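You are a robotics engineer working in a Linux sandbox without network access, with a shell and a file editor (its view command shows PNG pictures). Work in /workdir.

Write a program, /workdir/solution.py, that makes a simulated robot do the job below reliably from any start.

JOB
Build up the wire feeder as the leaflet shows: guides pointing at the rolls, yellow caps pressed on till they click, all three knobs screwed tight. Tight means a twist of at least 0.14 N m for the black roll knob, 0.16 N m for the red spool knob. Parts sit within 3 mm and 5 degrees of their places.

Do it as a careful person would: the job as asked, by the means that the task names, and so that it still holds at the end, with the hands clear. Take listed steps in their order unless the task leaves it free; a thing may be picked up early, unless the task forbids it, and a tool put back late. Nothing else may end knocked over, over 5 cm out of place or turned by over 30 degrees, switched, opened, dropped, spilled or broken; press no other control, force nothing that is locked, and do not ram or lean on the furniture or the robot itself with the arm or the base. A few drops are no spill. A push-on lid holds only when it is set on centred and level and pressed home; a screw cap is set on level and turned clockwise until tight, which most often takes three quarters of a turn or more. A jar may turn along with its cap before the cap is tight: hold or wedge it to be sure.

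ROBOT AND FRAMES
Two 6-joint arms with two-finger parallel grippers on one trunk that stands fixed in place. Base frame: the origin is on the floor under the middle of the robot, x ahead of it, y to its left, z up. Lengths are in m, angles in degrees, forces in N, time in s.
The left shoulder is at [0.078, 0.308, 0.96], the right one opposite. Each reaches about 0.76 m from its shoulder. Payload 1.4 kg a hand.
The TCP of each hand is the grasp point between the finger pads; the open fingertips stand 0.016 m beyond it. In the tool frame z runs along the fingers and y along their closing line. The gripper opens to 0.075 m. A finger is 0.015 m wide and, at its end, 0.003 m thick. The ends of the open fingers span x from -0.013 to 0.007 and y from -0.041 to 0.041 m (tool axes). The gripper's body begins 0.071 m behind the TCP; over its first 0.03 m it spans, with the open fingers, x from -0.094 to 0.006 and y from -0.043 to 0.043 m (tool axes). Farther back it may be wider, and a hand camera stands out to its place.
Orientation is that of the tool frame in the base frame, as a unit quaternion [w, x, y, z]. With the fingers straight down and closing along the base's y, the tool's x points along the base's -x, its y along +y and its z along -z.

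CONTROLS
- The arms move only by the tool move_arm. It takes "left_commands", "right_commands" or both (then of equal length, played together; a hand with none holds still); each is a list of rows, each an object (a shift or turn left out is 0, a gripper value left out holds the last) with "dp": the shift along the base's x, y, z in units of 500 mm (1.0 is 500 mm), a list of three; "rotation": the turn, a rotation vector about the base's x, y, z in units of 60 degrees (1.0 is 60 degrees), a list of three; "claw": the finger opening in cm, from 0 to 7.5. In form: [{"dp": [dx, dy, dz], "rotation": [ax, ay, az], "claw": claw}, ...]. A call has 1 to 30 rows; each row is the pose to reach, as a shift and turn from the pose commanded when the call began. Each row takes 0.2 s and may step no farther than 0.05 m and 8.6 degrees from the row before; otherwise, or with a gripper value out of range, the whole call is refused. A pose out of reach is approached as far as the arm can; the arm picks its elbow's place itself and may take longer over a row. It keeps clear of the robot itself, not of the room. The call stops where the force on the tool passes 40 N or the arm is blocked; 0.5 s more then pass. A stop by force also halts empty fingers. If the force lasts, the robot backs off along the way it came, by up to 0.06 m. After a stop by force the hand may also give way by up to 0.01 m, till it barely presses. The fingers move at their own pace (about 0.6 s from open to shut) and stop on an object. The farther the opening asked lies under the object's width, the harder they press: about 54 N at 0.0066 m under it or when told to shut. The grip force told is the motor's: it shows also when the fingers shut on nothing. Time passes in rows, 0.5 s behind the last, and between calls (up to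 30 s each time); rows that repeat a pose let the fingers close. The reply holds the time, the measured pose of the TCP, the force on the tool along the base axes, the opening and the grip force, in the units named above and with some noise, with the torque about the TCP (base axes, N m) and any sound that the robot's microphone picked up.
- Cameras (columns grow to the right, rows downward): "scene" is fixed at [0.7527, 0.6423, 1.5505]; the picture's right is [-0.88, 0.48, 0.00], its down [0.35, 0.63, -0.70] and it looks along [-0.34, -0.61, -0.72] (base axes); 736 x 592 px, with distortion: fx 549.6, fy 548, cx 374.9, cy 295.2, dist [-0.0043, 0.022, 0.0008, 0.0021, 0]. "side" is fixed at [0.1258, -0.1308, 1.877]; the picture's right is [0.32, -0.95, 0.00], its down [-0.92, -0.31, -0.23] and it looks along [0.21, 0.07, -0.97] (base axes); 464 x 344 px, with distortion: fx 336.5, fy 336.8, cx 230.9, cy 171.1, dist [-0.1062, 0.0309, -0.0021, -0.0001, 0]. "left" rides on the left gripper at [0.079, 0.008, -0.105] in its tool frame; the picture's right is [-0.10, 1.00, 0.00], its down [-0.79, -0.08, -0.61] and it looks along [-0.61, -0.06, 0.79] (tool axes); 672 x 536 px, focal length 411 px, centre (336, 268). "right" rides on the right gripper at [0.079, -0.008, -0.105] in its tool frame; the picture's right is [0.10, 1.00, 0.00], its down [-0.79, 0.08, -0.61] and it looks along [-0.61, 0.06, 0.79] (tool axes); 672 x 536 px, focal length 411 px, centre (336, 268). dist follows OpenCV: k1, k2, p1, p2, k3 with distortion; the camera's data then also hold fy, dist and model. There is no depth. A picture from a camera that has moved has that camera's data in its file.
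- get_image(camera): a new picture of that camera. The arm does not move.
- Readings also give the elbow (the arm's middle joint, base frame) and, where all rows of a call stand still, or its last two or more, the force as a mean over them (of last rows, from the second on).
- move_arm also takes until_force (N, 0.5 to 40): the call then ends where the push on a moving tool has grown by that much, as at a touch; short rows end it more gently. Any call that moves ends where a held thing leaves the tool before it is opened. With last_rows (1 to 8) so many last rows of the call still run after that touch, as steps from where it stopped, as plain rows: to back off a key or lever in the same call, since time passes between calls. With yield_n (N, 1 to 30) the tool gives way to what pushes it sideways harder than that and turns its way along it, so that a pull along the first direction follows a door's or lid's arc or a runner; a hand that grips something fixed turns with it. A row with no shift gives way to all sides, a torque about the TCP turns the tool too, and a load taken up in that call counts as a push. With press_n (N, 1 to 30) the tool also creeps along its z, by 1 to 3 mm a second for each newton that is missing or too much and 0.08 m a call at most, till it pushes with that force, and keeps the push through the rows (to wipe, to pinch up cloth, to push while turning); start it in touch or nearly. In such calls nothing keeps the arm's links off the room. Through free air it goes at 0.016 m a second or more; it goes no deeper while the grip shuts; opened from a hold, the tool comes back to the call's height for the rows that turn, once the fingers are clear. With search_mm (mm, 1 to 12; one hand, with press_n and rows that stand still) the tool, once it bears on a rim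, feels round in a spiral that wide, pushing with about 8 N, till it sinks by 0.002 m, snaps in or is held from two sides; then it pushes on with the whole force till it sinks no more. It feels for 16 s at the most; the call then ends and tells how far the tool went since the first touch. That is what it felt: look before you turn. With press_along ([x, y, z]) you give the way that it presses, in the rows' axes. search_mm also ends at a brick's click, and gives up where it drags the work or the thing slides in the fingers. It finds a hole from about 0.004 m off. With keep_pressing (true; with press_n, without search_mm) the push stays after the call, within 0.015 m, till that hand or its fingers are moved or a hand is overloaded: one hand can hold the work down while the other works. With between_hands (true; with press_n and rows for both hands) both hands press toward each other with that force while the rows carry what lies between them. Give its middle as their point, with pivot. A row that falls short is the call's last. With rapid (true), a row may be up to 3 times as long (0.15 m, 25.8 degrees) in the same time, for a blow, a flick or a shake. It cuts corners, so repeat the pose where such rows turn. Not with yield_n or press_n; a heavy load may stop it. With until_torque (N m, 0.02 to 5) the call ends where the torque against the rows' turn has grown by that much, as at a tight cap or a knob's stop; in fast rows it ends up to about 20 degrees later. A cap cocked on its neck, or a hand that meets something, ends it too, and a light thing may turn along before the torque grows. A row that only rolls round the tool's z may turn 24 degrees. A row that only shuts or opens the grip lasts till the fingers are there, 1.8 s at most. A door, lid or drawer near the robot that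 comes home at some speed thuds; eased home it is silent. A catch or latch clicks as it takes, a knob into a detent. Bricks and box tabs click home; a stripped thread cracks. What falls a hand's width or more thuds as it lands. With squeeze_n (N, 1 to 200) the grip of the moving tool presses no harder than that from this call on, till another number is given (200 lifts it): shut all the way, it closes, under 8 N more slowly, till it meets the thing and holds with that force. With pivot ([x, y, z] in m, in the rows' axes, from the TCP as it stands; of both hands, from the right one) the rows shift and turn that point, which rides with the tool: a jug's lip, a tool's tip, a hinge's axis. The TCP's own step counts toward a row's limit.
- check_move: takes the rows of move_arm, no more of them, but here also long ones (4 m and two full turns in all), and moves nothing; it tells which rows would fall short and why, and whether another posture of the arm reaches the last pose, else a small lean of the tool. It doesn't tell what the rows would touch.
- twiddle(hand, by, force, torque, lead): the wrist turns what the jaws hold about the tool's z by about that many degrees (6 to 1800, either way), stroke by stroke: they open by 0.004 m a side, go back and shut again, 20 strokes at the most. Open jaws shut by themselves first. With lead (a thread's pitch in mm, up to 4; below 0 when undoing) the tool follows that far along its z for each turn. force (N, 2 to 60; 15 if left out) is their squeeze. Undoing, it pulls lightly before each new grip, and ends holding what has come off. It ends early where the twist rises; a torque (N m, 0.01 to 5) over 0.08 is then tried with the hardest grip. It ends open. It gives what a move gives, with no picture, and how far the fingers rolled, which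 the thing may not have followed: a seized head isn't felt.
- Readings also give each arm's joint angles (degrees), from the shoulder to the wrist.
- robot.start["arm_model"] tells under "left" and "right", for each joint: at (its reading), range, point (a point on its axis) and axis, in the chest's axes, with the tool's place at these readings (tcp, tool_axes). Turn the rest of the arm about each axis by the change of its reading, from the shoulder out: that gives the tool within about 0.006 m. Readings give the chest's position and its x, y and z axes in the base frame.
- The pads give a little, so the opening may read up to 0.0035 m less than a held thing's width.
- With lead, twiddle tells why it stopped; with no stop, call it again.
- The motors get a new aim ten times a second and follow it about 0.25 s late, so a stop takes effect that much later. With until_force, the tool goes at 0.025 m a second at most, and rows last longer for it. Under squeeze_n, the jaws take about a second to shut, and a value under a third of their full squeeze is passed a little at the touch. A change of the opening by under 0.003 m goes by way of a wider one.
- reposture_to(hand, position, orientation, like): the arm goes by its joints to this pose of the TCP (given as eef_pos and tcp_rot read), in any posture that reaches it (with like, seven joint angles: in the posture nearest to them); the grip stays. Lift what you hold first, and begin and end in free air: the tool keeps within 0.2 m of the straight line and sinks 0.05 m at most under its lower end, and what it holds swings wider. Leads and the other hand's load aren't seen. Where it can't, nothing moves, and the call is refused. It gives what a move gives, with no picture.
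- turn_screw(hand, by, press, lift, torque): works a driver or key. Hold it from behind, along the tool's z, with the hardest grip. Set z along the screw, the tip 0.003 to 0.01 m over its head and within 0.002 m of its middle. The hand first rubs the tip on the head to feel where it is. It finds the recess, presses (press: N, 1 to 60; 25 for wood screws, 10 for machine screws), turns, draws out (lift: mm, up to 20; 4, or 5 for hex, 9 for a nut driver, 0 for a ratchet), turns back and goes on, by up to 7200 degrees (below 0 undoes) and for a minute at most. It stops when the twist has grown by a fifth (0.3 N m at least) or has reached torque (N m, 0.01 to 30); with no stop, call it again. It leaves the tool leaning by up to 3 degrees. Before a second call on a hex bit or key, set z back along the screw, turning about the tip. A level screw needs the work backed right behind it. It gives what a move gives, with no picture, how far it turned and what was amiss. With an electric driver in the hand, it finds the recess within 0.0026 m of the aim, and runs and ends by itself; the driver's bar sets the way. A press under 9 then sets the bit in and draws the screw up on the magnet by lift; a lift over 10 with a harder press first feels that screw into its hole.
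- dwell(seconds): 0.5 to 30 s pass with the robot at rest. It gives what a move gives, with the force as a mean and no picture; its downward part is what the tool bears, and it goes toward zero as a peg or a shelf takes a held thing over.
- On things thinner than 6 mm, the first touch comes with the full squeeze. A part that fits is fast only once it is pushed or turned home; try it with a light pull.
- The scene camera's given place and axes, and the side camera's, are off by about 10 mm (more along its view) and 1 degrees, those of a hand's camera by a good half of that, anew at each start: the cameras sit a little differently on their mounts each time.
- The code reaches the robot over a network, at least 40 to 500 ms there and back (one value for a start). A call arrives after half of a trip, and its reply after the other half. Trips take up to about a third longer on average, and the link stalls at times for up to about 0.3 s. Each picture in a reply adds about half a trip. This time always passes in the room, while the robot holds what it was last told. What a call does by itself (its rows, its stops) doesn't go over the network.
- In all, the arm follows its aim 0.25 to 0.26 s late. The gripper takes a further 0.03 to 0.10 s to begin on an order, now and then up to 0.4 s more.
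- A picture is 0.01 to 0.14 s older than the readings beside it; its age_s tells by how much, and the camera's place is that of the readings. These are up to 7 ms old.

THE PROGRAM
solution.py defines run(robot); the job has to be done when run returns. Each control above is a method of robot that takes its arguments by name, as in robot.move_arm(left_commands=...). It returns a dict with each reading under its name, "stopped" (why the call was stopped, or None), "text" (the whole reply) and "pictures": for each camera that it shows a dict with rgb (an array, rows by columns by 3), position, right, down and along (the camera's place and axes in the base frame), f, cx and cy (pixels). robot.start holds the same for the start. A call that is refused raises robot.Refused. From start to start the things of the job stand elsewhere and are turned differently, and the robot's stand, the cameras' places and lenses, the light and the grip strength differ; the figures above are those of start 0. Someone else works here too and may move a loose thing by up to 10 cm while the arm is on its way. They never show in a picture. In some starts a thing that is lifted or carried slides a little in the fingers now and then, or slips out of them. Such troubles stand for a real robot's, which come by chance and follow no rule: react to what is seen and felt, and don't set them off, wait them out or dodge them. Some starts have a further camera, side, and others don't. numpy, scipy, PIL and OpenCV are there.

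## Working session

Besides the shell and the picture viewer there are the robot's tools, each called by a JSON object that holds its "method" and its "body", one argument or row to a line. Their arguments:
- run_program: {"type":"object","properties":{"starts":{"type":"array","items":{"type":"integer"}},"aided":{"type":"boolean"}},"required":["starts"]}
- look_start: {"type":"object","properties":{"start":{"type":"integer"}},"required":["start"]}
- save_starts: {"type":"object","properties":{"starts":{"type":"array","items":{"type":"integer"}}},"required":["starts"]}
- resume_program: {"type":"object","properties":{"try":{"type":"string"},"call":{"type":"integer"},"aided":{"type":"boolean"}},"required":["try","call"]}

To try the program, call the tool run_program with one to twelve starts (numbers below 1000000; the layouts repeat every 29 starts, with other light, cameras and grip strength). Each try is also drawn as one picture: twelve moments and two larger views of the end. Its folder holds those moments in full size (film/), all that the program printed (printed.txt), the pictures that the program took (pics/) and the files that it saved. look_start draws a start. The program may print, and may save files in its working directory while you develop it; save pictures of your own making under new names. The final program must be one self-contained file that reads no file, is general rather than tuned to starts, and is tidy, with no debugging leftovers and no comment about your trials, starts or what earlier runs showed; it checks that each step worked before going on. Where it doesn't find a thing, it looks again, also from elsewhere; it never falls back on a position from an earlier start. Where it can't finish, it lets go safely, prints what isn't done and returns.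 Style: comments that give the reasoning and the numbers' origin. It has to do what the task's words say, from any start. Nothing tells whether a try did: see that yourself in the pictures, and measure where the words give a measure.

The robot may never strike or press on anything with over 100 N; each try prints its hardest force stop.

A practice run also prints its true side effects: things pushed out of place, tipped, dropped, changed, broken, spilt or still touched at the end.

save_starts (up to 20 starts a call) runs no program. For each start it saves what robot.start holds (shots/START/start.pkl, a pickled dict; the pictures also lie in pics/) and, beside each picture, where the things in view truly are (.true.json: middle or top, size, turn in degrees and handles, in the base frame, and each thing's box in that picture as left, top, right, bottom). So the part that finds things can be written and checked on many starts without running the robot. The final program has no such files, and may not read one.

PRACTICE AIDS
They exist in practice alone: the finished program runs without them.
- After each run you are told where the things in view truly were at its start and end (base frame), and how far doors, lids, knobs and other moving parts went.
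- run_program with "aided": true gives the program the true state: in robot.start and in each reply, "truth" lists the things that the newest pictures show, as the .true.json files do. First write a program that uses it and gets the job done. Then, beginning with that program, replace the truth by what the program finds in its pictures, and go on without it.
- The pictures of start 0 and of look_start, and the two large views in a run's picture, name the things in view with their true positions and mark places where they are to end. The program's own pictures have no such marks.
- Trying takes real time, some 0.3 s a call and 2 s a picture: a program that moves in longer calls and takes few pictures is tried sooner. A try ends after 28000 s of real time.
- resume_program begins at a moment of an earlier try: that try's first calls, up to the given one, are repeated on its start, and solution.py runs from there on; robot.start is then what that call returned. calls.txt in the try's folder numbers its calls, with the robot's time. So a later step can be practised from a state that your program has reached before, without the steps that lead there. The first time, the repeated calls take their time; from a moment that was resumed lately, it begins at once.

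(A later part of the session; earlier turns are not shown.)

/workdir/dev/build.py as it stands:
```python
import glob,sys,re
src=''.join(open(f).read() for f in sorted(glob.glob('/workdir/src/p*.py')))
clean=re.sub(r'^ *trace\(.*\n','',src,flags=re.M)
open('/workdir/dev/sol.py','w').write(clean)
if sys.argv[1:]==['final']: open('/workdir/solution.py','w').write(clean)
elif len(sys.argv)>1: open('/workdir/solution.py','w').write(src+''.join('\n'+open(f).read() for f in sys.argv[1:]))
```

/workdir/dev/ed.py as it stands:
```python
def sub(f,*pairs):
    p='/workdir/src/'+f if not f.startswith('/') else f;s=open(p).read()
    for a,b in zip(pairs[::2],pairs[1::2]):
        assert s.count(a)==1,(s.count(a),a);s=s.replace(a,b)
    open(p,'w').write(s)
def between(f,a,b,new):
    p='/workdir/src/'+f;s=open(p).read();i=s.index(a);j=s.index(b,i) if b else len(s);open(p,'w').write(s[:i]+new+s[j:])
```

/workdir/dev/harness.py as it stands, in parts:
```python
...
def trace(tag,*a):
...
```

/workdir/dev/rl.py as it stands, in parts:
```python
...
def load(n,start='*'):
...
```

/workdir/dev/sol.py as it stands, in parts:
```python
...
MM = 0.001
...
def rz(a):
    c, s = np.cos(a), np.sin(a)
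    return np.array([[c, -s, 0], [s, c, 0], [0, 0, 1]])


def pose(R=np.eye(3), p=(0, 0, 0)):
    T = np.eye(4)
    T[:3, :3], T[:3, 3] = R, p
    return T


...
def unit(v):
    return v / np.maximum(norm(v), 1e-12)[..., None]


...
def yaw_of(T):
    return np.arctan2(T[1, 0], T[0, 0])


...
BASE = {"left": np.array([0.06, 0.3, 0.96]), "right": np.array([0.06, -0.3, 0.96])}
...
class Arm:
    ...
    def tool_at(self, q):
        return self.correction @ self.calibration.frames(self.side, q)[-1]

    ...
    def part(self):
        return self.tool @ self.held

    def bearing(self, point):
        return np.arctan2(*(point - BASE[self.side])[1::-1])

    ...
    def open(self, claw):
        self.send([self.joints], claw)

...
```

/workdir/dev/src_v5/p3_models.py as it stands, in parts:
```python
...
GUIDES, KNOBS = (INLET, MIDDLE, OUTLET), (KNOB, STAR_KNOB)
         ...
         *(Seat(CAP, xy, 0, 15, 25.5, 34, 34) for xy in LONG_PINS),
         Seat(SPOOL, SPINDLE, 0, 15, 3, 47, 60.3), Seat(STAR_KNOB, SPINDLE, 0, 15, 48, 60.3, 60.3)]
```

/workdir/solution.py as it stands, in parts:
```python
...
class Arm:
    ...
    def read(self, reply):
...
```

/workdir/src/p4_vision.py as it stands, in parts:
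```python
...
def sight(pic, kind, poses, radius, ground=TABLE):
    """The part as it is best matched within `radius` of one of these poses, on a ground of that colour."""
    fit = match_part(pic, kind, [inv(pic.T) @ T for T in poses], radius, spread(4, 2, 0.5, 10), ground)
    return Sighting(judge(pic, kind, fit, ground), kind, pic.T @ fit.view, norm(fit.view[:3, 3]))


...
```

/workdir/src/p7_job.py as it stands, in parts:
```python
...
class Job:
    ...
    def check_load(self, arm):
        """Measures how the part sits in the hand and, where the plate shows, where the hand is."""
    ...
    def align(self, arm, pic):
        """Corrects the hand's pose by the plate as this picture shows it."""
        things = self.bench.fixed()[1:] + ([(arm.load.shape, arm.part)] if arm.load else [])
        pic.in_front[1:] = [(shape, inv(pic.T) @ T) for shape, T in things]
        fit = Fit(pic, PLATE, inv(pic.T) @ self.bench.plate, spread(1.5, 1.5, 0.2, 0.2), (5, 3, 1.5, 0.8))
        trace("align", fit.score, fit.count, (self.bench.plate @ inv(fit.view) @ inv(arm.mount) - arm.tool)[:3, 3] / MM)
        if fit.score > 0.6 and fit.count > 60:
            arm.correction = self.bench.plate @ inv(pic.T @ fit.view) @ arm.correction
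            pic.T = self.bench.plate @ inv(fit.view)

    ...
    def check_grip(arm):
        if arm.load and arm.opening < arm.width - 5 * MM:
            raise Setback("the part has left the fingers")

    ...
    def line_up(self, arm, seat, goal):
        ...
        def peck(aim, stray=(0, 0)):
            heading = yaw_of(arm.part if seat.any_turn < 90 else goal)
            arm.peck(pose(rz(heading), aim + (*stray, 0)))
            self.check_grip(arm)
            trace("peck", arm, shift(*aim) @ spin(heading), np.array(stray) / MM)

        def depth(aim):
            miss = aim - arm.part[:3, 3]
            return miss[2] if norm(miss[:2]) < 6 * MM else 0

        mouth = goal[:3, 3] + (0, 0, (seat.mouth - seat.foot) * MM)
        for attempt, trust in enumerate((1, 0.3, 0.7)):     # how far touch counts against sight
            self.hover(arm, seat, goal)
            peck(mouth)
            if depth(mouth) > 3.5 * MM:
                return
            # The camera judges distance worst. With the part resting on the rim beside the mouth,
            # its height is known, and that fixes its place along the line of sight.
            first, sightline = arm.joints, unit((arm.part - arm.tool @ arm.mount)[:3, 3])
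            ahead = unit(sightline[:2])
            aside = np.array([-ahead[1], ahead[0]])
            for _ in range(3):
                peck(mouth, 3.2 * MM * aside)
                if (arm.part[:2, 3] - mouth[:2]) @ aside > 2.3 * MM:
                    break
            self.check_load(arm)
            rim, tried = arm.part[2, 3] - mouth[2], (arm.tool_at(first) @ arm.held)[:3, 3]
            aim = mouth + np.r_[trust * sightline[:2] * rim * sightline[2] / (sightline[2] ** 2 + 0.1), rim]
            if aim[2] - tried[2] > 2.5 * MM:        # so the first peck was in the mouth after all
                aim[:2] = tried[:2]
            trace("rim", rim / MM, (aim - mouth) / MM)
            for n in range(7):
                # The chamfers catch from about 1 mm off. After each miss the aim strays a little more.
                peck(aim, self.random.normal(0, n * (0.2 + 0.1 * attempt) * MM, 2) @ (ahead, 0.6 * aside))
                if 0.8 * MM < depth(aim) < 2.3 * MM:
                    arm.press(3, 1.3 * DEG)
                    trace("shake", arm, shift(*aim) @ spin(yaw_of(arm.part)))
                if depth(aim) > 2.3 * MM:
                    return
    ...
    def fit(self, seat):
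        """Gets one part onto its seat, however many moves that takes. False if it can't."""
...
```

```bash
cd /workdir/dev; python - <<'E'
from ed import *
between('p7_job.py','''            peck(mouth)
            if depth(mouth) > 3.5''','''            trace("rim"''','''            sightline, rests = unit((arm.part - arm.tool @ arm.mount)[:3, 3]), []
            ahead = unit(sightline[:2])
            aside = np.array([-ahead[1], ahead[0]])
            # The camera judges distance worst. So unless the first peck clearly goes in, the part is rested on the
            # rim beside the mouth: there its height is known, and that fixes its place along the line of sight.
            for stray in (0, 3.2, 3.2, 3.2):
                peck(mouth, stray * MM * aside)
                if depth(mouth) > 3.5 * MM:
                    return
                rests.append(arm.joints)
                if stray and (arm.part[:2, 3] - mouth[:2]) @ aside > 2.3 * MM:
                    break
            self.check_load(arm)
            if seat.kind in KNOBS and depth(mouth) > 1.7 * MM:      # a knob only drops by 3 mm, onto its thread
                return
            rim = arm.part[2, 3] - mouth[2]
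            aim = mouth + np.r_[trust * sightline[:2] * rim * sightline[2] / (sightline[2] ** 2 + 0.1), rim]
            lowest = min(((arm.tool_at(q) @ arm.held)[:3, 3] for q in rests), key=lambda place: place[2])
            if aim[2] - lowest[2] > 2.5 * MM:       # so that peck was in the mouth after all
                aim[:2] = lowest[:2]
''')
sub('p7_job.py','''        if fit.score > 0.6 and fit.count > 60:
''','''        if fit.count > 30 and fit.score > (0.6 if fit.count > 60 else 0.8):
''')
sub('p3_models.py','48, 60.3, 60.3)]','48, 61.3, 61.3)]')
E
python build.py; sed -n '356,392p' ../runs/025_start10/out.txt | sed -E 's/ F \[.*true/ true/' | cut -c1-130;  sed -n '335,356p' ../runs/025_start10/out.txt | sed -E 's/ F \[.*true/ true/' | cut -c1-130
```

```text
1578s c765 p95 peck [-2.1 -0.4 -0.1 1.2 -0.4 -0.1] true z33 y-45 t1 [0.0 0.0]
1581s c766 p95 peck [-2.3 -0.1 -0.3 1.3 -0.6 -0.1] true z33 y-45 t2 [0.2 0.2]
1583s c767 p95 peck [0.2 -0.4 -7.4 1.2 -0.7 -0.1] true z25 y-45 t2 [0.0 0.2]
1587s c768 p95 slide [-0.2 0.4 0.8 0.2 -0.2 0.0] true z0 y-45 t1
1592s c772 p96 align 0.72 273 [-0.1 0.2 -0.2]
1592s c772 p96 on seat red pressure arm 0.81 314 [0.2 0.4 0.0 -0.4 0.1 0.7]
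1592s c772 p96 done red pressure arm ([0.496, 0.296, 0.794], -45.0, 0)
1592s c772 p96 move yellow pivot cap left 0.82 H 0 16.00 [63.3 611.9 748.1] [438.5 368.0 803.7]
1606s c777 p97 close 0 0.88 [2.2 1.2 0.2 -0.2 0.1 -0.4]
1606s c777 p97 settle [2.8 3.9 0.0 0.2 0.1 -0.6] True
1609s c778 p97 settle [1.6 -0.7 0.0 1.6 -0.3 -0.5] True
1612s c779 p97 settle [2.7 0.9 2.1 0.2 0.5 -0.3] False
1614s c780 p97 settle [3.6 0.5 1.9 0.4 0.6 -0.3] False
1615s c781 p97 settle [0.1 0.5 0.1 0.6 -0.3 -0.4] False
1616s c782 p97 shut 14.80 16.00 [-0.1 -0.4 0.4 0.6 -0.4 -0.2]
1630s c788 p98 held 0.80 [-0.1 -1.2 1.7 -0.0 0.2 -0.1]
1630s c788 p98 align 0.90 296 [0.1 -0.5 -0.6]
1630s c788 p98 over [-1.5 -0.7 0.8 0.2 0.3 -0.3] true z43 y153 t1
1632s c789 p98 peck [-1.2 -0.1 -5.2 1.2 0.1 -0.0] true z27 y153 t1 [0.0 0.0]
1634s c790 p98 cap [-1.2 0.1 2.0 1.2 0.1 -0.2] true z26 y153 t1 8
1635s c791 p98 !! move_arm  snap 
1635s c791 p98 cap [-1.0 0.7 0.8 1.2 0.1 -0.3] true z25 y153 t1 13
1640s c795 p99 align 0.84 292 [0.5 -0.6 0.8]
1640s c795 p99 on seat yellow pivot cap 0.92 154 [-0.6 -0.5 1.9 -0.3 0.2 0.4]
1640s c795 p99 done yellow pivot cap ([0.439, 0.37, 0.816], 153.0, 0)
1640s c795 p99 move yellow pivot cap left 1.60 H 20 16.00 [522.2 44.6 745.5] [489.1 316.7 803.7]
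1651s c800 p100 close 0 0.92 [-0.3 1.3 2.3 -0.2 0.3 0.4]
1651s c800 p100 settle [-0.5 -7.9 0.2 0.4 0.1 1.0] True
1654s c801 p100 settle [0.2 -1.4 -0.0 0.1 0.1 0.4] True
1657s c802 p100 settle [-0.0 -1.5 -1.7 0.1 0.1 0.2] False
1658s c803 p100 shut 14.80 16.00 [-0.5 -2.0 -1.3 0.1 -0.0 0.0]
1670s c809 p101 held 0.73 [0.7 -0.4 -1.0 -0.0 0.4 -0.0]
1670s c809 p101 align 0.93 148 [-0.7 -0.6 -0.2]
1670s c809 p101 over [-1.2 -0.1 -1.9 0.8 -0.1 -0.2] true z40 y-56 t1
1672s c810 p101 peck [-1.5 -0.1 -6.4 1.7 -0.1 0.0] true z26 y-56 t1 [0.0 0.0]
1674s c811 p101 cap [-1.1 -0.2 1.6 1.7 -0.1 -0.2] true z26 y-56 t1 8
1675s c812 p101 !! move_arm  snap 
1544s c749 p92 over [-0.0 -1.4 -2.2 0.3 0.4 -0.2] true z41 y-45 t1
1547s c750 p92 peck [-1.4 -1.0 0.3 1.3 0.1 -0.2] true z33 y-45 t1 [0.0 0.0]
1549s c751 p92 peck [-2.7 2.0 -0.1 1.5 -0.6 0.1] true z33 y-45 t2 [-2.1 2.4]
1549s c752 p93 held 0.88 [-0.0 0.0 0.0 -0.0 0.1 -0.0]
1549s c752 p93 align 0.90 235 [-0.5 -0.2 0.1]
1549s c752 p93 rim -0.06 [0.1 0.0 -0.1]
1552s c753 p93 peck [-2.4 -0.6 0.0 1.6 -0.2 -0.2] true z33 y-45 t2 [0.0 0.0]
1555s c754 p93 peck [-2.5 -0.6 -0.3 1.6 -0.4 -0.2] true z33 y-45 t2 [-0.0 0.2]
1557s c755 p93 peck [-2.3 -0.4 -0.2 1.6 -0.5 -0.2] true z33 y-45 t2 [-0.4 -0.1]
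1560s c756 p93 peck [-2.1 -0.0 -0.2 1.6 -0.6 -0.2] true z33 y-45 t2 [-0.1 0.3]
1562s c757 p93 peck [-2.0 0.3 -0.2 1.5 -0.8 -0.1] true z33 y-45 t2 [0.5 0.6]
1565s c758 p93 peck [-1.4 -1.6 -0.1 1.4 -0.2 -0.3] true z33 y-45 t2 [-1.2 -1.1]
1568s c759 p93 peck [-1.6 1.9 -0.1 1.5 -1.0 0.1] true z32 y-45 t2 [-0.7 1.8]
1570s c761 p94 held 0.86 [-0.1 0.1 0.1 0.1 0.2 0.0]
1570s c761 p94 align 0.88 246 [-0.3 -0.1 -0.7]
1570s c761 p94 over [-2.6 -0.8 -4.6 0.8 -0.1 -0.1] true z39 y-45 t1
1573s c762 p94 peck [-2.5 -1.2 -0.6 1.3 -0.1 -0.1] true z33 y-45 t1 [0.0 0.0]
1575s c763 p94 peck [-1.9 1.9 -0.8 1.1 -1.1 0.2] true z33 y-45 t2 [-2.1 2.4]
1575s c764 p95 held 0.88 [-0.0 0.0 0.1 0.1 0.1 -0.0]
1575s c764 p95 align 0.89 232 [-0.1 0.5 0.6]
1575s c764 p95 rim -0.14 [0.0 0.0 -0.1]
1578s c765 p95 peck [-2.1 -0.4 -0.1 1.2 -0.4 -0.1] true z33 y-45 t1 [0.0 0.0]
```

```bash
cd /workdir/dev; cat > t3.py <<'E'
from rl import *
import collections
D=collections.defaultdict(list)
for d in sorted(glob.glob('../runs/02[235]_*')):
    L=pickle.load(open(d+'/log.pkl','rb'));ep=[];side=None
    for e in L:
        if e.get('tag')=='sent':side=e['side']
        if e.get('tag')=='where':
            if e['what']=='peck':
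                b=np.arctan2(*(e['T'][:3,3]-BASE[side])[1::-1]);s=rz(-b)[:2,:2]@e['rest'][0]
                if e['e'][2]>-1.5: ep.append(e['e'][:2]-s)
                part=e['part']
            elif e['what'] in('slide','cap','pressed') and ep:
                D[part].append(np.array(ep))
                if len(ep)>5:print(d[8:],part,len(ep),np.mean(ep,0),np.std(ep,0))
                ep=[]
for k,v in D.items():a=np.vstack(v);print(k,len(a),a.mean(0),a.std(0))
E
python t3.py
```

```text
022_start18 red spool knob 20 [-0.33 -0.44] [1.06 1.05]
022_start19 black roll knob 8 [-0.53 -0.56] [1.17 0.45]
022_start19 red pressure arm 8 [-2.7  -0.19] [0.72 0.45]
022_start21 black roll knob 8 [ 0.5  -0.23] [0.51 0.98]
022_start24 red spool knob 20 [ 0.62 -0.35] [1.29 0.97]
022_start25 red pressure arm 12 [-1.43  0.15] [0.82 0.84]
022_start25 red spool knob 22 [-0.32 -0.43] [0.97 0.94]
022_start26 red spool knob 12 [ 0.77 -0.32] [0.98 0.64]
022_start30 white inlet guide 9 [ 0.55 -0.08] [1.25 0.57]
022_start30 red spool knob 9 [-2.11  0.18] [1.34 0.73]
022_start32 black roll knob 9 [ 0.35 -0.14] [1.76 0.9 ]
023_start116 red pressure arm 6 [-2.55 -0.23] [1.28 0.5 ]
023_start116 red spool knob 9 [-1.19 -0.14] [1.67 0.82]
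023_start36 red spool knob 10 [-0.62 -0.09] [1.31 0.91]
023_start38 white inlet guide 6 [-0.99  0.43] [2.19 0.6 ]
023_start43 brass outlet guide 9 [-1.42 -0.18] [0.82 0.99]
023_start43 red pressure arm 11 [-2.5  0.5] [0.94 0.99]
023_start44 blue wire spool 6 [-2.65 -0.26] [0.59 0.93]
023_start53 red pressure arm 6 [-2.7   0.14] [1.01 1.35]
023_start53 red pressure arm 11 [-2.25  0.01] [0.8  0.65]
023_start53 blue wire spool 9 [-6.04  0.21] [2.26 0.95]
023_start53 red spool knob 28 [ 0.39 -0.06] [0.98 0.83]
025_start10 red pressure arm 13 [-1.63 -0.48] [0.9  0.33]
025_start1001 red spool knob 17 [-0.25 -0.2 ] [1.08 0.84]
025_start1012 black roll knob 16 [-0.83 -0.68] [2.34 0.77]
025_start37 brass pinion 6 [-2.56 -0.31] [0.62 0.77]
025_start37 red pressure arm 6 [-1.8  -0.31] [0.56 0.42]
025_start53 red pressure arm 14 [-2.3   0.33] [0.82 0.95]
025_start53 red pressure arm 7 [-1.6   0.11] [0.42 0.68]
025_start53 red spool knob 11 [ 1.   -0.14] [1.18 0.82]
025_start82 red pressure arm 7 [-2.8   0.18] [0.65 1.05]
025_start97 red pressure arm 15 [-1.58 -0.54] [0.9  0.69]
white inlet guide 53 [-0.6   0.32] [1.75 0.87]
green middle guide 36 [-1.14  0.02] [1.45 0.8 ]
brass outlet guide 37 [-0.48 -0.07] [1.68 0.81]
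brass pinion 16 [-1.41  0.12] [2.32 0.79]
steel feed roll 23 [-1.51  0.14] [1.26 0.86]
black roll knob 128 [-0.38 -0.29] [1.37 0.94]
red pressure arm 175 [-1.88 -0.05] [1.16 0.88]
yellow pivot cap 19 [ 1.01 -0.24] [1.21 0.84]
red spool knob 194 [ 0.04 -0.2 ] [1.39 0.91]
blue wire spool 16 [-4.49  0.05] [2.48 0.94]
grey drive gear 8 [-1.42  0.17] [2.28 1.23]
```

```bash
cd /workdir/dev; python - <<'E'
from ed import *
sub('p7_job.py','''            heading = yaw_of(arm.part if seat.any_turn < 90 else goal)
            arm.peck(pose(rz(heading), aim + (*stray, 0)))
            self.check_grip(arm)
''','''            nonlocal lead
            heading, place = yaw_of(arm.part if seat.any_turn < 90 else goal), aim + (*stray, 0)
            arm.peck(pose(rz(heading), place + lead * outwards))
            self.check_grip(arm)
            if depth(aim) < 1.5 * MM:       # a heavy part falls short each time, so half the shortfall is made up
                lead = np.clip(lead + (place - arm.part[:3, 3]) @ outwards / 2, -MM, 4 * MM)
''','''        for attempt, trust in enumerate''','''        lead, outwards = 0.0, rz(arm.bearing(mouth))[:, 0]
        for attempt, trust in enumerate''')
E
python build.py; cat e7.py; sed -n '/def line_up/,/def hover/p' ../src/p7_job.py
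```

```text
_LAY={0: [0.393, -0.484], 1: [0.566, -0.518], 2: [0.52, -0.366], 3: [0.597, -0.363], 4: [0.481, -0.227], 5: [0.652, -0.179], 6: [0.534, -0.101], 7: [0.411, -0.428], 8: [0.564, -0.281], 9: [0.566, -0.457], 10: [0.655, 0.213], 11: [0.334, -0.034], 12: [0.601, -0.477], 13: [0.36, -0.297], 14: [0.417, -0.125], 15: [0.369, -0.046], 16: [0.369, -0.214], 17: [0.493, -0.314], 18: [0.564, -0.527], 19: [0.394, -0.25], 20: [0.436, -0.357], 21: [0.593, -0.241], 22: [0.576, -0.173], 23: [0.429, -0.401], 24: [0.423, -0.321], 25: [0.443, -0.44], 26: [0.564, -0.352], 27: [0.391, -0.418], 28: [0.448, 0.163]}
def _layout(r):
    p=[t for t in r.start['truth'] if t['name']=='brass pinion']
    return min(_LAY,key=lambda i:norm(np.array(_LAY[i])-p[0]['centre'][:2])) if p else -1
_lu=Job.line_up;_bd=Job.build;_dropped=set()
def line_up(self,arm,seat,goal):
    if G.get('drop') and seat not in _dropped:
        _dropped.add(seat);b=self.bench;rg=G['drop']
        for _ in range(500):
            T=goal.copy();T[:3,3]=apply(b.plate,(rg.uniform(-.15,.15),rg.uniform(-.06,.06),.002));H=shift(z=rg.uniform(.02,.05))@T@inv(arm.held)
            if b.part_room(Sighting(1,seat.kind,shift(z=.012)@T,0),shift(z=.012)@T)>.009 and b.part_room(Sighting(1,seat.kind,T,0),T)>0.001 and b.effort(arm,H,arm.opening)<5: break
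        self.travel(arm,arm.towards(H));arm.open(arm.opening+.01);arm.go(shift(z=.04)@arm.tool);arm.shut();arm.look();t=_true(seat.kind,T[:3,3]);print('DROP',seat.kind.name,t and (t['centre'],t['tilt']));self.check_grip(arm)
    return _lu(self,arm,seat,goal)
def build(self):
    n=_layout(self.robot)
    if n not in _DROP: return _bd(self)
    G['drop']=np.random.default_rng(n)
    for i in _DROP[n]:
        if self.fit(SEATS[i]): self.bench.fitted.append(SEATS[i])
        else: print('FAILED',SEATS[i].kind.name)
Job.line_up=line_up;Job.build=build
_DROP={1:(0,3,4,6),3:(1,4,10,12),5:(4,6,2,0),8:(4,6,10,8)}
    def line_up(self, arm, seat, goal):
        """Brings the part over its seat and pecks till it drops into the mouth."""
        def peck(aim, stray=(0, 0)):
            nonlocal lead
            heading, place = yaw_of(arm.part if seat.any_turn < 90 else goal), aim + (*stray, 0)
            arm.peck(pose(rz(heading), place + lead * outwards))
            self.check_grip(arm)
            if depth(aim) < 1.5 * MM:       # a heavy part falls short each time, so half the shortfall is made up
                lead = np.clip(lead + (place - arm.part[:3, 3]) @ outwards / 2, -MM, 4 * MM)
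            trace("peck", arm, shift(*aim) @ spin(heading), np.array(stray) / MM)

        def depth(aim):
            miss = aim - arm.part[:3, 3]
            return miss[2] if norm(miss[:2]) < 6 * MM else 0

        mouth = goal[:3, 3] + (0, 0, (seat.mouth - seat.foot) * MM)
        lead, outwards = 0.0, rz(arm.bearing(mouth))[:, 0]
        for attempt, trust in enumerate((1, 0.3, 0.7)):     # how far touch counts against sight
            self.hover(arm, seat, goal)
            sightline, rests = unit((arm.part - arm.tool @ arm.mount)[:3, 3]), []
            ahead = unit(sightline[:2])
            aside = np.array([-ahead[1], ahead[0]])
            # The camera judges distance worst. So unless the first peck clearly goes in, the part is rested on the
            # rim beside the mouth: there its height is known, and that fixes its place along the line of sight.
            for stray in (0, 3.2, 3.2, 3.2):
                peck(mouth, stray * MM * aside)
                if depth(mouth) > 3.5 * MM:
                    return
                rests.append(arm.joints)
                if stray and (arm.part[:2, 3] - mouth[:2]) @ aside > 2.3 * MM:
                    break
            self.check_load(arm)
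            if seat.kind in KNOBS and depth(mouth) > 1.7 * MM:      # a knob only drops by 3 mm, onto its thread
                return
            rim = arm.part[2, 3] - mouth[2]
            aim = mouth + np.r_[trust * sightline[:2] * rim * sightline[2] / (sightline[2] ** 2 + 0.1), rim]
            lowest = min(((arm.tool_at(q) @ arm.held)[:3, 3] for q in rests), key=lambda place: place[2])
            if aim[2] - lowest[2] > 2.5 * MM:       # so that peck was in the mouth after all
                aim[:2] = lowest[:2]
            trace("rim", rim / MM, (aim - mouth) / MM)
            for n in range(7):
                # The chamfers catch from about 1 mm off. After each miss the aim strays a little more.
                peck(aim, self.random.normal(0, n * (0.2 + 0.1 * attempt) * MM, 2) @ (ahead, 0.6 * aside))
                if 0.8 * MM < depth(aim) < 2.3 * MM:
                    arm.press(3, 1.3 * DEG)
                    trace("shake", arm, shift(*aim) @ spin(yaw_of(arm.part)))
                if depth(aim) > 2.3 * MM:
                    return
        raise Setback("the part does not find its seat")

    def hover(self, arm, seat, goal):
```

```bash
cd /workdir/dev; python build.py harness.py e7.py; python -c "import ast;ast.parse(open('/workdir/solution.py').read())"
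```

```text
(no output)
```

{"method": "run_program", "body": {
  "starts": [1,3,5,8,97,18,25,1012],
  "aided": true
}}

```text
start 1: the program ran to its end; ended at 1213 s after 637 calls; force stops 0; side effects: none; picture: runs/026_start1/film.png
truly, at the start (base frame, m): white inlet guide middle [0.325, 0.215, 0.756], turned 60.0 degrees; green middle guide middle [0.367, 0.272, 0.756], turned 44.0 degrees; brass outlet guide middle [0.314, -0.27, 0.756], turned 32.0 degrees; brass pinion middle [0.566, -0.518, 0.75], turned -15.0 degrees; grey drive gear middle [0.299, 0.003, 0.75], turned 144.0 degrees; steel feed roll middle [0.382, 0.178, 0.746], turned -23.0 degrees; red pressure arm middle [0.478, 0.193, 0.752], turned 93.0 degrees; grey drive gear middle [0.505, -0.329, 0.75], turned 172.0 degrees; steel feed roll middle [0.385, -0.354, 0.746], turned 122.0 degrees; red pressure arm middle [0.316, -0.373, 0.752], turned 73.0 degrees; blue wire spool middle [0.447, 0.413, 0.762], turned 11.0 degrees; black roll knob middle [0.548, 0.26, 0.751], turned 171.0 degrees; yellow pivot cap middle [0.35, 0.369, 0.748], turned 123.0 degrees; black roll knob middle [0.448, -0.515, 0.751], turned 5.0 degrees; yellow pivot cap middle [0.418, -0.409, 0.748], turned -97.0 degrees; red spool knob middle [0.61, -0.374, 0.75], turned -143.0 degrees
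truly, at the end (base frame, m): white inlet guide middle [0.438, -0.029, 0.798], turned -90.0 degrees; green middle guide middle [0.367, 0.272, 0.756], turned 44.0 degrees; brass outlet guide middle [0.314, -0.27, 0.756], turned 32.0 degrees; brass pinion middle [0.405, -0.105, 0.792], turned 0.0 degrees; grey drive gear middle [0.405, 0.016, 0.792], turned 121.0 degrees; steel feed roll middle [0.422, -0.068, 0.796], turned -68.0 degrees; red pressure arm middle [0.478, 0.193, 0.752], turned 93.0 degrees; grey drive gear middle [0.423, -0.069, 0.792], turned -159.0 degrees; steel feed roll middle [0.483, -0.194, 0.788], turned -177.0 degrees; red pressure arm middle [0.316, -0.373, 0.752], turned 73.0 degrees; blue wire spool middle [0.447, 0.413, 0.762], turned 11.0 degrees; black roll knob middle [0.548, 0.26, 0.751], turned 171.0 degrees; yellow pivot cap middle [0.35, 0.369, 0.748], turned 123.0 degrees; black roll knob middle [0.448, -0.515, 0.751], turned 5.0 degrees; yellow pivot cap middle [0.418, -0.409, 0.748], turned -97.0 degrees; red spool knob middle [0.61, -0.374, 0.75], turned -143.0 degrees
DROP white inlet guide ([0.482, 0.0, 0.798], 0)
white inlet guide: the part has left the fingers
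DROP brass pinion ([0.42, 0.032, 0.792], 0)
brass pinion: the part has left the fingers
DROP grey drive gear ([0.405, 0.016, 0.792], 0)
grey drive gear: the part has left the fingers
DROP steel feed roll ([0.483, -0.194, 0.788], 0)
steel feed roll: the part has left the fingers
Not done: green middle guide, brass outlet guide, grey drive gear, steel feed roll, black roll knob, black roll knob, red pressure arm, red pressure arm, yellow pivot cap, yellow pivot cap, blue wire spool, red spool knob
fitted 4 real 1232 cpu 206

start 3: the program ran to its end; ended at 1478 s after 774 calls; force stops 0; side effects: none; picture: runs/026_start3/film.png
truly, at the start (base frame, m): white inlet guide middle [0.313, 0.052, 0.756], turned -33.0 degrees; green middle guide middle [0.419, 0.225, 0.756], turned 105.0 degrees; brass outlet guide middle [0.399, -0.382, 0.756], turned -24.0 degrees; brass pinion middle [0.597, -0.363, 0.75], turned -50.0 degrees; grey drive gear middle [0.487, 0.335, 0.75], turned 5.0 degrees; steel feed roll middle [0.375, 0.204, 0.746], turned 9.0 degrees; red pressure arm middle [0.577, -0.006, 0.752], turned -171.0 degrees; grey drive gear middle [0.545, -0.569, 0.75], turned 115.0 degrees; steel feed roll middle [0.378, -0.445, 0.746], turned -102.0 degrees; red pressure arm middle [0.519, -0.396, 0.752], turned 51.0 degrees; blue wire spool middle [0.605, 0.281, 0.762], turned 109.0 degrees; black roll knob middle [0.393, 0.406, 0.751], turned -146.0 degrees; yellow pivot cap middle [0.393, 0.346, 0.748], turned -41.0 degrees; black roll knob middle [0.434, -0.428, 0.751], turned 149.0 degrees; yellow pivot cap middle [0.394, -0.51, 0.748], turned -128.0 degrees; red spool knob middle [0.634, -0.49, 0.75], turned 46.0 degrees
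truly, at the end (base frame, m): white inlet guide middle [0.313, 0.052, 0.756], turned -33.0 degrees; green middle guide middle [0.438, -0.155, 0.798], turned -90.0 degrees; brass outlet guide middle [0.399, -0.382, 0.756], turned -24.0 degrees; brass pinion middle [0.597, -0.363, 0.75], turned -50.0 degrees; grey drive gear middle [0.423, -0.119, 0.792], turned -94.0 degrees; steel feed roll middle [0.375, 0.204, 0.746], turned 9.0 degrees; red pressure arm middle [0.577, -0.006, 0.752], turned -171.0 degrees; grey drive gear middle [0.545, -0.569, 0.75], turned 115.0 degrees; steel feed roll middle [0.378, -0.445, 0.746], turned -102.0 degrees; red pressure arm middle [0.46, -0.119, 0.794], turned -90.0 degrees; blue wire spool middle [0.605, 0.281, 0.762], turned 109.0 degrees; black roll knob middle [0.393, 0.406, 0.751], turned -146.0 degrees; yellow pivot cap middle [0.472, -0.099, 0.816], turned -98.0 degrees; black roll knob middle [0.434, -0.428, 0.751], turned 149.0 degrees; yellow pivot cap middle [0.414, -0.181, 0.792], turned 83.0 degrees; red spool knob middle [0.634, -0.49, 0.75], turned 46.0 degrees
DROP green middle guide ([0.398, -0.09, 0.789], 90)
green middle guide: the part has left the fingers
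DROP grey drive gear ([0.476, -0.042, 0.792], 0)
grey drive gear: the part has left the fingers
DROP red pressure arm ([0.403, -0.247, 0.794], 0)
red pressure arm: the part has left the fingers
DROP yellow pivot cap ([0.414, -0.181, 0.792], 135)
yellow pivot cap: the part has left the fingers
Not done: white inlet guide, brass outlet guide, brass pinion, grey drive gear, steel feed roll, steel feed roll, black roll knob, black roll knob, red pressure arm, yellow pivot cap, blue wire spool, red spool knob
fitted 4 real 1398 cpu 200

start 5: the program ran to its end; ended at 1347 s after 662 calls; force stops 0; side effects: none; picture: runs/026_start5/film.png
truly, at the start (base frame, m): white inlet guide middle [0.344, 0.208, 0.756], turned 14.0 degrees; green middle guide middle [0.492, 0.242, 0.756], turned -64.0 degrees; brass outlet guide middle [0.547, -0.286, 0.756], turned 9.0 degrees; brass pinion middle [0.652, -0.179, 0.75], turned 73.0 degrees; grey drive gear middle [0.518, 0.437, 0.75], turned 73.0 degrees; steel feed roll middle [0.43, 0.164, 0.746], turned 83.0 degrees; red pressure arm middle [0.352, -0.048, 0.752], turned -6.0 degrees; grey drive gear middle [0.361, -0.188, 0.75], turned 155.0 degrees; steel feed roll middle [0.418, -0.36, 0.746], turned 161.0 degrees; red pressure arm middle [0.485, -0.472, 0.752], turned -179.0 degrees; blue wire spool middle [0.677, 0.407, 0.762], turned -85.0 degrees; black roll knob middle [0.449, 0.332, 0.751], turned -158.0 degrees; yellow pivot cap middle [0.367, 0.275, 0.748], turned -118.0 degrees; black roll knob middle [0.56, -0.342, 0.751], turned 64.0 degrees; yellow pivot cap middle [0.511, -0.401, 0.748], turned 51.0 degrees; red spool knob middle [0.619, -0.307, 0.75], turned 43.0 degrees
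truly, at the end (base frame, m): white inlet guide middle [0.489, -0.029, 0.798], turned -90.0 degrees; green middle guide middle [0.492, 0.242, 0.756], turned -64.0 degrees; brass outlet guide middle [0.489, -0.181, 0.798], turned -90.0 degrees; brass pinion middle [0.652, -0.179, 0.75], turned 73.0 degrees; grey drive gear middle [0.518, 0.437, 0.75], turned 73.0 degrees; steel feed roll middle [0.473, -0.068, 0.796], turned 52.0 degrees; red pressure arm middle [0.352, -0.048, 0.752], turned -6.0 degrees; grey drive gear middle [0.473, -0.069, 0.792], turned 155.0 degrees; steel feed roll middle [0.439, -0.027, 0.788], turned -165.0 degrees; red pressure arm middle [0.485, -0.472, 0.752], turned -179.0 degrees; blue wire spool middle [0.677, 0.407, 0.762], turned -85.0 degrees; black roll knob middle [0.449, 0.332, 0.751], turned -158.0 degrees; yellow pivot cap middle [0.367, 0.275, 0.748], turned -118.0 degrees; black roll knob middle [0.56, -0.342, 0.751], turned 64.0 degrees; yellow pivot cap middle [0.511, -0.401, 0.748], turned 51.0 degrees; red spool knob middle [0.619, -0.307, 0.75], turned 43.0 degrees
DROP grey drive gear ([0.443, 0.011, 0.792], 0)
grey drive gear: the part has left the fingers
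DROP steel feed roll ([0.439, -0.027, 0.788], 0)
steel feed roll: the part has left the fingers
DROP brass outlet guide ([0.52, -0.198, 0.798], 0)
brass outlet guide: the part has left the fingers
DROP white inlet guide ([0.48, 0.03, 0.798], 0)
white inlet guide: the part has left the fingers
Not done: green middle guide, brass pinion, grey drive gear, steel feed roll, black roll knob, black roll knob, red pressure arm, red pressure arm, yellow pivot cap, yellow pivot cap, blue wire spool, red spool knob
fitted 4 real 1329 cpu 229

start 8: the program ran to its end; ended at 1584 s after 743 calls; force stops 0; side effects: none; picture: runs/026_start8/film.png
truly, at the start (base frame, m): white inlet guide middle [0.377, 0.218, 0.756], turned -153.0 degrees; green middle guide middle [0.526, 0.278, 0.756], turned -97.0 degrees; brass outlet guide middle [0.434, -0.179, 0.756], turned -79.0 degrees; brass pinion middle [0.564, -0.281, 0.75], turned 168.0 degrees; grey drive gear middle [0.638, 0.126, 0.75], turned -31.0 degrees; steel feed roll middle [0.486, 0.481, 0.746], turned 41.0 degrees; red pressure arm middle [0.375, 0.12, 0.752], turned 43.0 degrees; grey drive gear middle [0.367, -0.087, 0.75], turned -40.0 degrees; steel feed roll middle [0.403, -0.257, 0.746], turned 58.0 degrees; red pressure arm middle [0.66, -0.395, 0.752], turned -159.0 degrees; blue wire spool middle [0.673, 0.374, 0.762], turned -139.0 degrees; black roll knob middle [0.562, 0.474, 0.751], turned -180.0 degrees; yellow pivot cap middle [0.438, 0.413, 0.748], turned 149.0 degrees; black roll knob middle [0.442, -0.31, 0.751], turned -85.0 degrees; yellow pivot cap middle [0.391, -0.311, 0.748], turned 31.0 degrees; red spool knob middle [0.602, -0.2, 0.75], turned -165.0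 degrees
truly, at the end (base frame, m): white inlet guide middle [0.377, 0.218, 0.756], turned -153.0 degrees; green middle guide middle [0.526, 0.278, 0.756], turned -97.0 degrees; brass outlet guide middle [0.434, -0.179, 0.756], turned -79.0 degrees; brass pinion middle [0.564, -0.281, 0.75], turned 168.0 degrees; grey drive gear middle [0.638, 0.126, 0.75], turned -31.0 degrees; steel feed roll middle [0.473, 0.031, 0.796], turned -34.0 degrees; red pressure arm middle [0.51, 0.031, 0.794], turned -90.0 degrees; grey drive gear middle [0.473, 0.031, 0.792], turned -25.0 degrees; steel feed roll middle [0.403, -0.257, 0.746], turned 58.0 degrees; red pressure arm middle [0.66, -0.395, 0.752], turned -159.0 degrees; blue wire spool middle [0.673, 0.374, 0.762], turned -139.0 degrees; black roll knob middle [0.483, 0.188, 0.795], turned 74.0 degrees; yellow pivot cap middle [0.438, 0.413, 0.748], turned 149.0 degrees; black roll knob middle [0.473, 0.031, 0.813], turned -40.0 degrees; yellow pivot cap middle [0.391, -0.311, 0.748], turned 31.0 degrees; red spool knob middle [0.602, -0.2, 0.75], turned -165.0 degrees
DROP grey drive gear ([0.557, 0.109, 0.792], 0)
grey drive gear: the part has left the fingers
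DROP steel feed roll ([0.47, 0.151, 0.788], 0)
steel feed roll: the part has left the fingers
DROP red pressure arm ([0.47, 0.154, 0.794], 0)
red pressure arm: the part has left the fingers
DROP black roll knob ([0.483, 0.188, 0.795], 90)
black roll knob: the part has left the fingers
Not done: white inlet guide, green middle guide, brass outlet guide, brass pinion, grey drive gear, steel feed roll, black roll knob, red pressure arm, yellow pivot cap, yellow pivot cap, blue wire spool, red spool knob
fitted 4 real 1498 cpu 192

start 97: the program ran to its end; ended at 4048 s after 1967 calls; force stops 0; side effects: none; picture: runs/026_start97/film.png
truly, at the start (base frame, m): white inlet guide middle [0.22, 0.324, 0.756], turned -84.0 degrees; green middle guide middle [0.18, 0.51, 0.756], turned -179.0 degrees; brass outlet guide middle [0.476, 0.144, 0.756], turned -124.0 degrees; brass pinion middle [0.655, 0.213, 0.75], turned 53.0 degrees; grey drive gear middle [0.218, 0.458, 0.75], turned 77.0 degrees; steel feed roll middle [0.261, 0.588, 0.746], turned 25.0 degrees; red pressure arm middle [0.381, 0.578, 0.752], turned 114.0 degrees; grey drive gear middle [0.498, 0.475, 0.75], turned -153.0 degrees; steel feed roll middle [0.724, 0.256, 0.746], turned -122.0 degrees; red pressure arm middle [0.595, 0.115, 0.752], turned -103.0 degrees; blue wire spool middle [0.205, 0.737, 0.762], turned -155.0 degrees; black roll knob middle [0.098, 0.462, 0.751], turned 17.0 degrees; yellow pivot cap middle [0.066, 0.609, 0.748], turned -132.0 degrees; black roll knob middle [0.681, 0.141, 0.751], turned 29.0 degrees; yellow pivot cap middle [0.525, 0.049, 0.748], turned -86.0 degrees; red spool knob middle [0.726, 0.062, 0.75], turned -115.0 degrees
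truly, at the end (base frame, m): white inlet guide middle [0.401, 0.36, 0.798], turned -44.0 degrees; green middle guide middle [0.455, 0.306, 0.798], turned 134.0 degrees; brass outlet guide middle [0.509, 0.253, 0.798], turned -45.0 degrees; brass pinion middle [0.432, 0.283, 0.792], turned 45.0 degrees; grey drive gear middle [0.469, 0.27, 0.792], turned 30.0 degrees; steel feed roll middle [0.418, 0.321, 0.796], turned -52.0 degrees; red pressure arm middle [0.445, 0.348, 0.794], turned -45.0 degrees; grey drive gear middle [0.418, 0.321, 0.792], turned 175.0 degrees; steel feed roll middle [0.469, 0.27, 0.796], turned -151.0 degrees; red pressure arm middle [0.496, 0.297, 0.794], turned -45.0 degrees; blue wire spool middle [0.362, 0.445, 0.807], turned -180.0 degrees; black roll knob middle [0.47, 0.27, 0.813], turned -57.0 degrees; yellow pivot cap middle [0.439, 0.37, 0.816], turned 149.0 degrees; black roll knob middle [0.419, 0.321, 0.813], turned 40.0 degrees; yellow pivot cap middle [0.49, 0.319, 0.816], turned -60.0 degrees; red spool knob middle [0.363, 0.445, 0.84], turned -45.0 degrees
brass outlet guide: the part has left the fingers
brass outlet guide: the part is not found within reach
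brass outlet guide: the part is not found within reach
brass outlet guide: the part is not found within reach
brass outlet guide: the part is not found within reach
brass outlet guide: the part is not found within reach
brass outlet guide: the part is not found within reach
brass outlet guide: the part is not found within reach
The wire feeder is built up.
fitted 16 real 4427 cpu 476

start 18: the program ran to its end; ended at 1918 s after 907 calls; force stops 0; side effects: none; picture: runs/026_start18/film.png
truly, at the start (base frame, m): white inlet guide middle [0.416, 0.23, 0.756], turned 162.0 degrees; green middle guide middle [0.37, 0.232, 0.756], turned 93.0 degrees; brass outlet guide middle [0.446, -0.339, 0.756], turned 5.0 degrees; brass pinion middle [0.564, -0.527, 0.75], turned 41.0 degrees; grey drive gear middle [0.319, 0.029, 0.75], turned -30.0 degrees; steel feed roll middle [0.346, 0.291, 0.746], turned -108.0 degrees; red pressure arm middle [0.41, 0.342, 0.752], turned 89.0 degrees; grey drive gear middle [0.343, -0.327, 0.75], turned 0.0 degrees; steel feed roll middle [0.393, -0.411, 0.746], turned -2.0 degrees; red pressure arm middle [0.321, -0.21, 0.752], turned 10.0 degrees; blue wire spool middle [0.591, 0.28, 0.762], turned -108.0 degrees; black roll knob middle [0.447, 0.482, 0.751], turned 129.0 degrees; yellow pivot cap middle [0.376, 0.434, 0.748], turned -164.0 degrees; black roll knob middle [0.514, -0.426, 0.751], turned 133.0 degrees; yellow pivot cap middle [0.461, -0.4, 0.748], turned -70.0 degrees; red spool knob middle [0.543, -0.291, 0.75], turned -163.0 degrees
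truly, at the end (base frame, m): white inlet guide middle [0.439, -0.029, 0.798], turned -89.0 degrees; green middle guide middle [0.438, -0.105, 0.798], turned 90.0 degrees; brass outlet guide middle [0.438, -0.181, 0.798], turned -90.0 degrees; brass pinion middle [0.405, -0.105, 0.792], turned 90.0 degrees; grey drive gear middle [0.423, -0.141, 0.792], turned -33.0 degrees; steel feed roll middle [0.423, -0.141, 0.796], turned -150.0 degrees; red pressure arm middle [0.46, -0.141, 0.794], turned -90.0 degrees; grey drive gear middle [0.423, -0.069, 0.792], turned 90.0 degrees; steel feed roll middle [0.422, -0.069, 0.796], turned 14.0 degrees; red pressure arm middle [0.46, -0.069, 0.794], turned -90.0 degrees; blue wire spool middle [0.471, 0.058, 0.807], turned -134.0 degrees; black roll knob middle [0.423, -0.069, 0.813], turned 59.0 degrees; yellow pivot cap middle [0.472, -0.121, 0.816], turned 136.0 degrees; black roll knob middle [0.423, -0.141, 0.813], turned -168.0 degrees; yellow pivot cap middle [0.472, -0.049, 0.816], turned -25.0 degrees; red spool knob middle [0.471, 0.058, 0.84], turned -105.0 degrees
The wire feeder is built up.
fitted 16 real 2029 cpu 135

start 25: the program ran to its end; ended at 2236 s after 1089 calls; force stops 0; side effects: none; picture: runs/026_start25/film.png
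truly, at the start (base frame, m): white inlet guide middle [0.347, 0.211, 0.756], turned 100.0 degrees; green middle guide middle [0.432, 0.294, 0.756], turned 126.0 degrees; brass outlet guide middle [0.425, -0.271, 0.756], turned -67.0 degrees; brass pinion middle [0.443, -0.44, 0.75], turned -41.0 degrees; grey drive gear middle [0.363, 0.075, 0.75], turned 120.0 degrees; steel feed roll middle [0.596, 0.214, 0.746], turned -70.0 degrees; red pressure arm middle [0.503, 0.249, 0.752], turned 151.0 degrees; grey drive gear middle [0.355, -0.146, 0.75], turned -141.0 degrees; steel feed roll middle [0.522, -0.328, 0.746], turned -80.0 degrees; red pressure arm middle [0.606, -0.396, 0.752], turned 46.0 degrees; blue wire spool middle [0.701, 0.278, 0.762], turned -73.0 degrees; black roll knob middle [0.594, 0.274, 0.751], turned -124.0 degrees; yellow pivot cap middle [0.351, 0.331, 0.748], turned 115.0 degrees; black roll knob middle [0.484, -0.529, 0.751], turned -68.0 degrees; yellow pivot cap middle [0.51, -0.443, 0.748], turned 122.0 degrees; red spool knob middle [0.57, -0.511, 0.75], turned 137.0 degrees
truly, at the end (base frame, m): white inlet guide middle [0.489, -0.029, 0.798], turned -90.0 degrees; green middle guide middle [0.489, -0.105, 0.798], turned 92.0 degrees; brass outlet guide middle [0.488, -0.181, 0.798], turned -90.0 degrees; brass pinion middle [0.455, -0.105, 0.792], turned 0.0 degrees; grey drive gear middle [0.473, -0.141, 0.792], turned 85.0 degrees; steel feed roll middle [0.473, -0.141, 0.796], turned -91.0 degrees; red pressure arm middle [0.51, -0.069, 0.794], turned -90.0 degrees; grey drive gear middle [0.473, -0.069, 0.792], turned -103.0 degrees; steel feed roll middle [0.473, -0.069, 0.796], turned -78.0 degrees; red pressure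 arm middle [0.51, -0.141, 0.794], turned -90.0 degrees; blue wire spool middle [0.521, 0.058, 0.807], turned -134.0 degrees; black roll knob middle [0.473, -0.141, 0.813], turned -155.0 degrees; yellow pivot cap middle [0.522, -0.121, 0.816], turned 11.0 degrees; black roll knob middle [0.473, -0.069, 0.813], turned -3.0 degrees; yellow pivot cap middle [0.522, -0.049, 0.816], turned 168.0 degrees; red spool knob middle [0.521, 0.058, 0.84], turned -150.0 degrees
brass outlet guide: the part has left the fingers
The wire feeder is built up.
fitted 16 real 2504 cpu 175

start 1012: the program ran to its end; ended at 2063 s after 982 calls; force stops 0; side effects: none; picture: runs/026_start1012/film.png
truly, at the start (base frame, m): white inlet guide middle [0.305, 0.208, 0.756], turned -111.0 degrees; green middle guide middle [0.413, 0.307, 0.756], turned 29.0 degrees; brass outlet guide middle [0.326, -0.263, 0.756], turned -5.0 degrees; brass pinion middle [0.564, -0.352, 0.75], turned 21.0 degrees; grey drive gear middle [0.446, 0.148, 0.75], turned 101.0 degrees; steel feed roll middle [0.525, 0.11, 0.746], turned -86.0 degrees; red pressure arm middle [0.297, -0.007, 0.752], turned 162.0 degrees; grey drive gear middle [0.365, -0.323, 0.75], turned -133.0 degrees; steel feed roll middle [0.413, -0.396, 0.746], turned -100.0 degrees; red pressure arm middle [0.337, -0.204, 0.752], turned -175.0 degrees; blue wire spool middle [0.655, 0.3, 0.762], turned -118.0 degrees; black roll knob middle [0.504, 0.33, 0.751], turned -15.0 degrees; yellow pivot cap middle [0.415, 0.424, 0.748], turned -69.0 degrees; black roll knob middle [0.375, -0.495, 0.751], turned -43.0 degrees; yellow pivot cap middle [0.292, -0.446, 0.748], turned -1.0 degrees; red spool knob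 middle [0.7, -0.353, 0.75], turned -83.0 degrees
truly, at the end (base frame, m): white inlet guide middle [0.439, -0.079, 0.798], turned -89.0 degrees; green middle guide middle [0.438, -0.155, 0.798], turned -90.0 degrees; brass outlet guide middle [0.438, -0.231, 0.798], turned -90.0 degrees; brass pinion middle [0.405, -0.155, 0.792], turned 1.0 degrees; grey drive gear middle [0.423, -0.191, 0.792], turned 75.0 degrees; steel feed roll middle [0.423, -0.191, 0.796], turned -132.0 degrees; red pressure arm middle [0.46, -0.191, 0.794], turned -90.0 degrees; grey drive gear middle [0.423, -0.119, 0.792], turned -33.0 degrees; steel feed roll middle [0.423, -0.12, 0.796], turned -86.0 degrees; red pressure arm middle [0.46, -0.119, 0.794], turned -90.0 degrees; blue wire spool middle [0.471, 0.008, 0.807], turned -135.0 degrees; black roll knob middle [0.423, -0.191, 0.813], turned -97.0 degrees; yellow pivot cap middle [0.472, -0.171, 0.816], turned -130.0 degrees; black roll knob middle [0.423, -0.119, 0.813], turned 34.0 degrees; yellow pivot cap middle [0.472, -0.099, 0.816], turned 71.0 degrees; red spool knob middle [0.471, 0.008, 0.84], turned -15.0 degrees
grey drive gear: the part has left the fingers
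The wire feeder is built up.
fitted 16 real 2208 cpu 200
```

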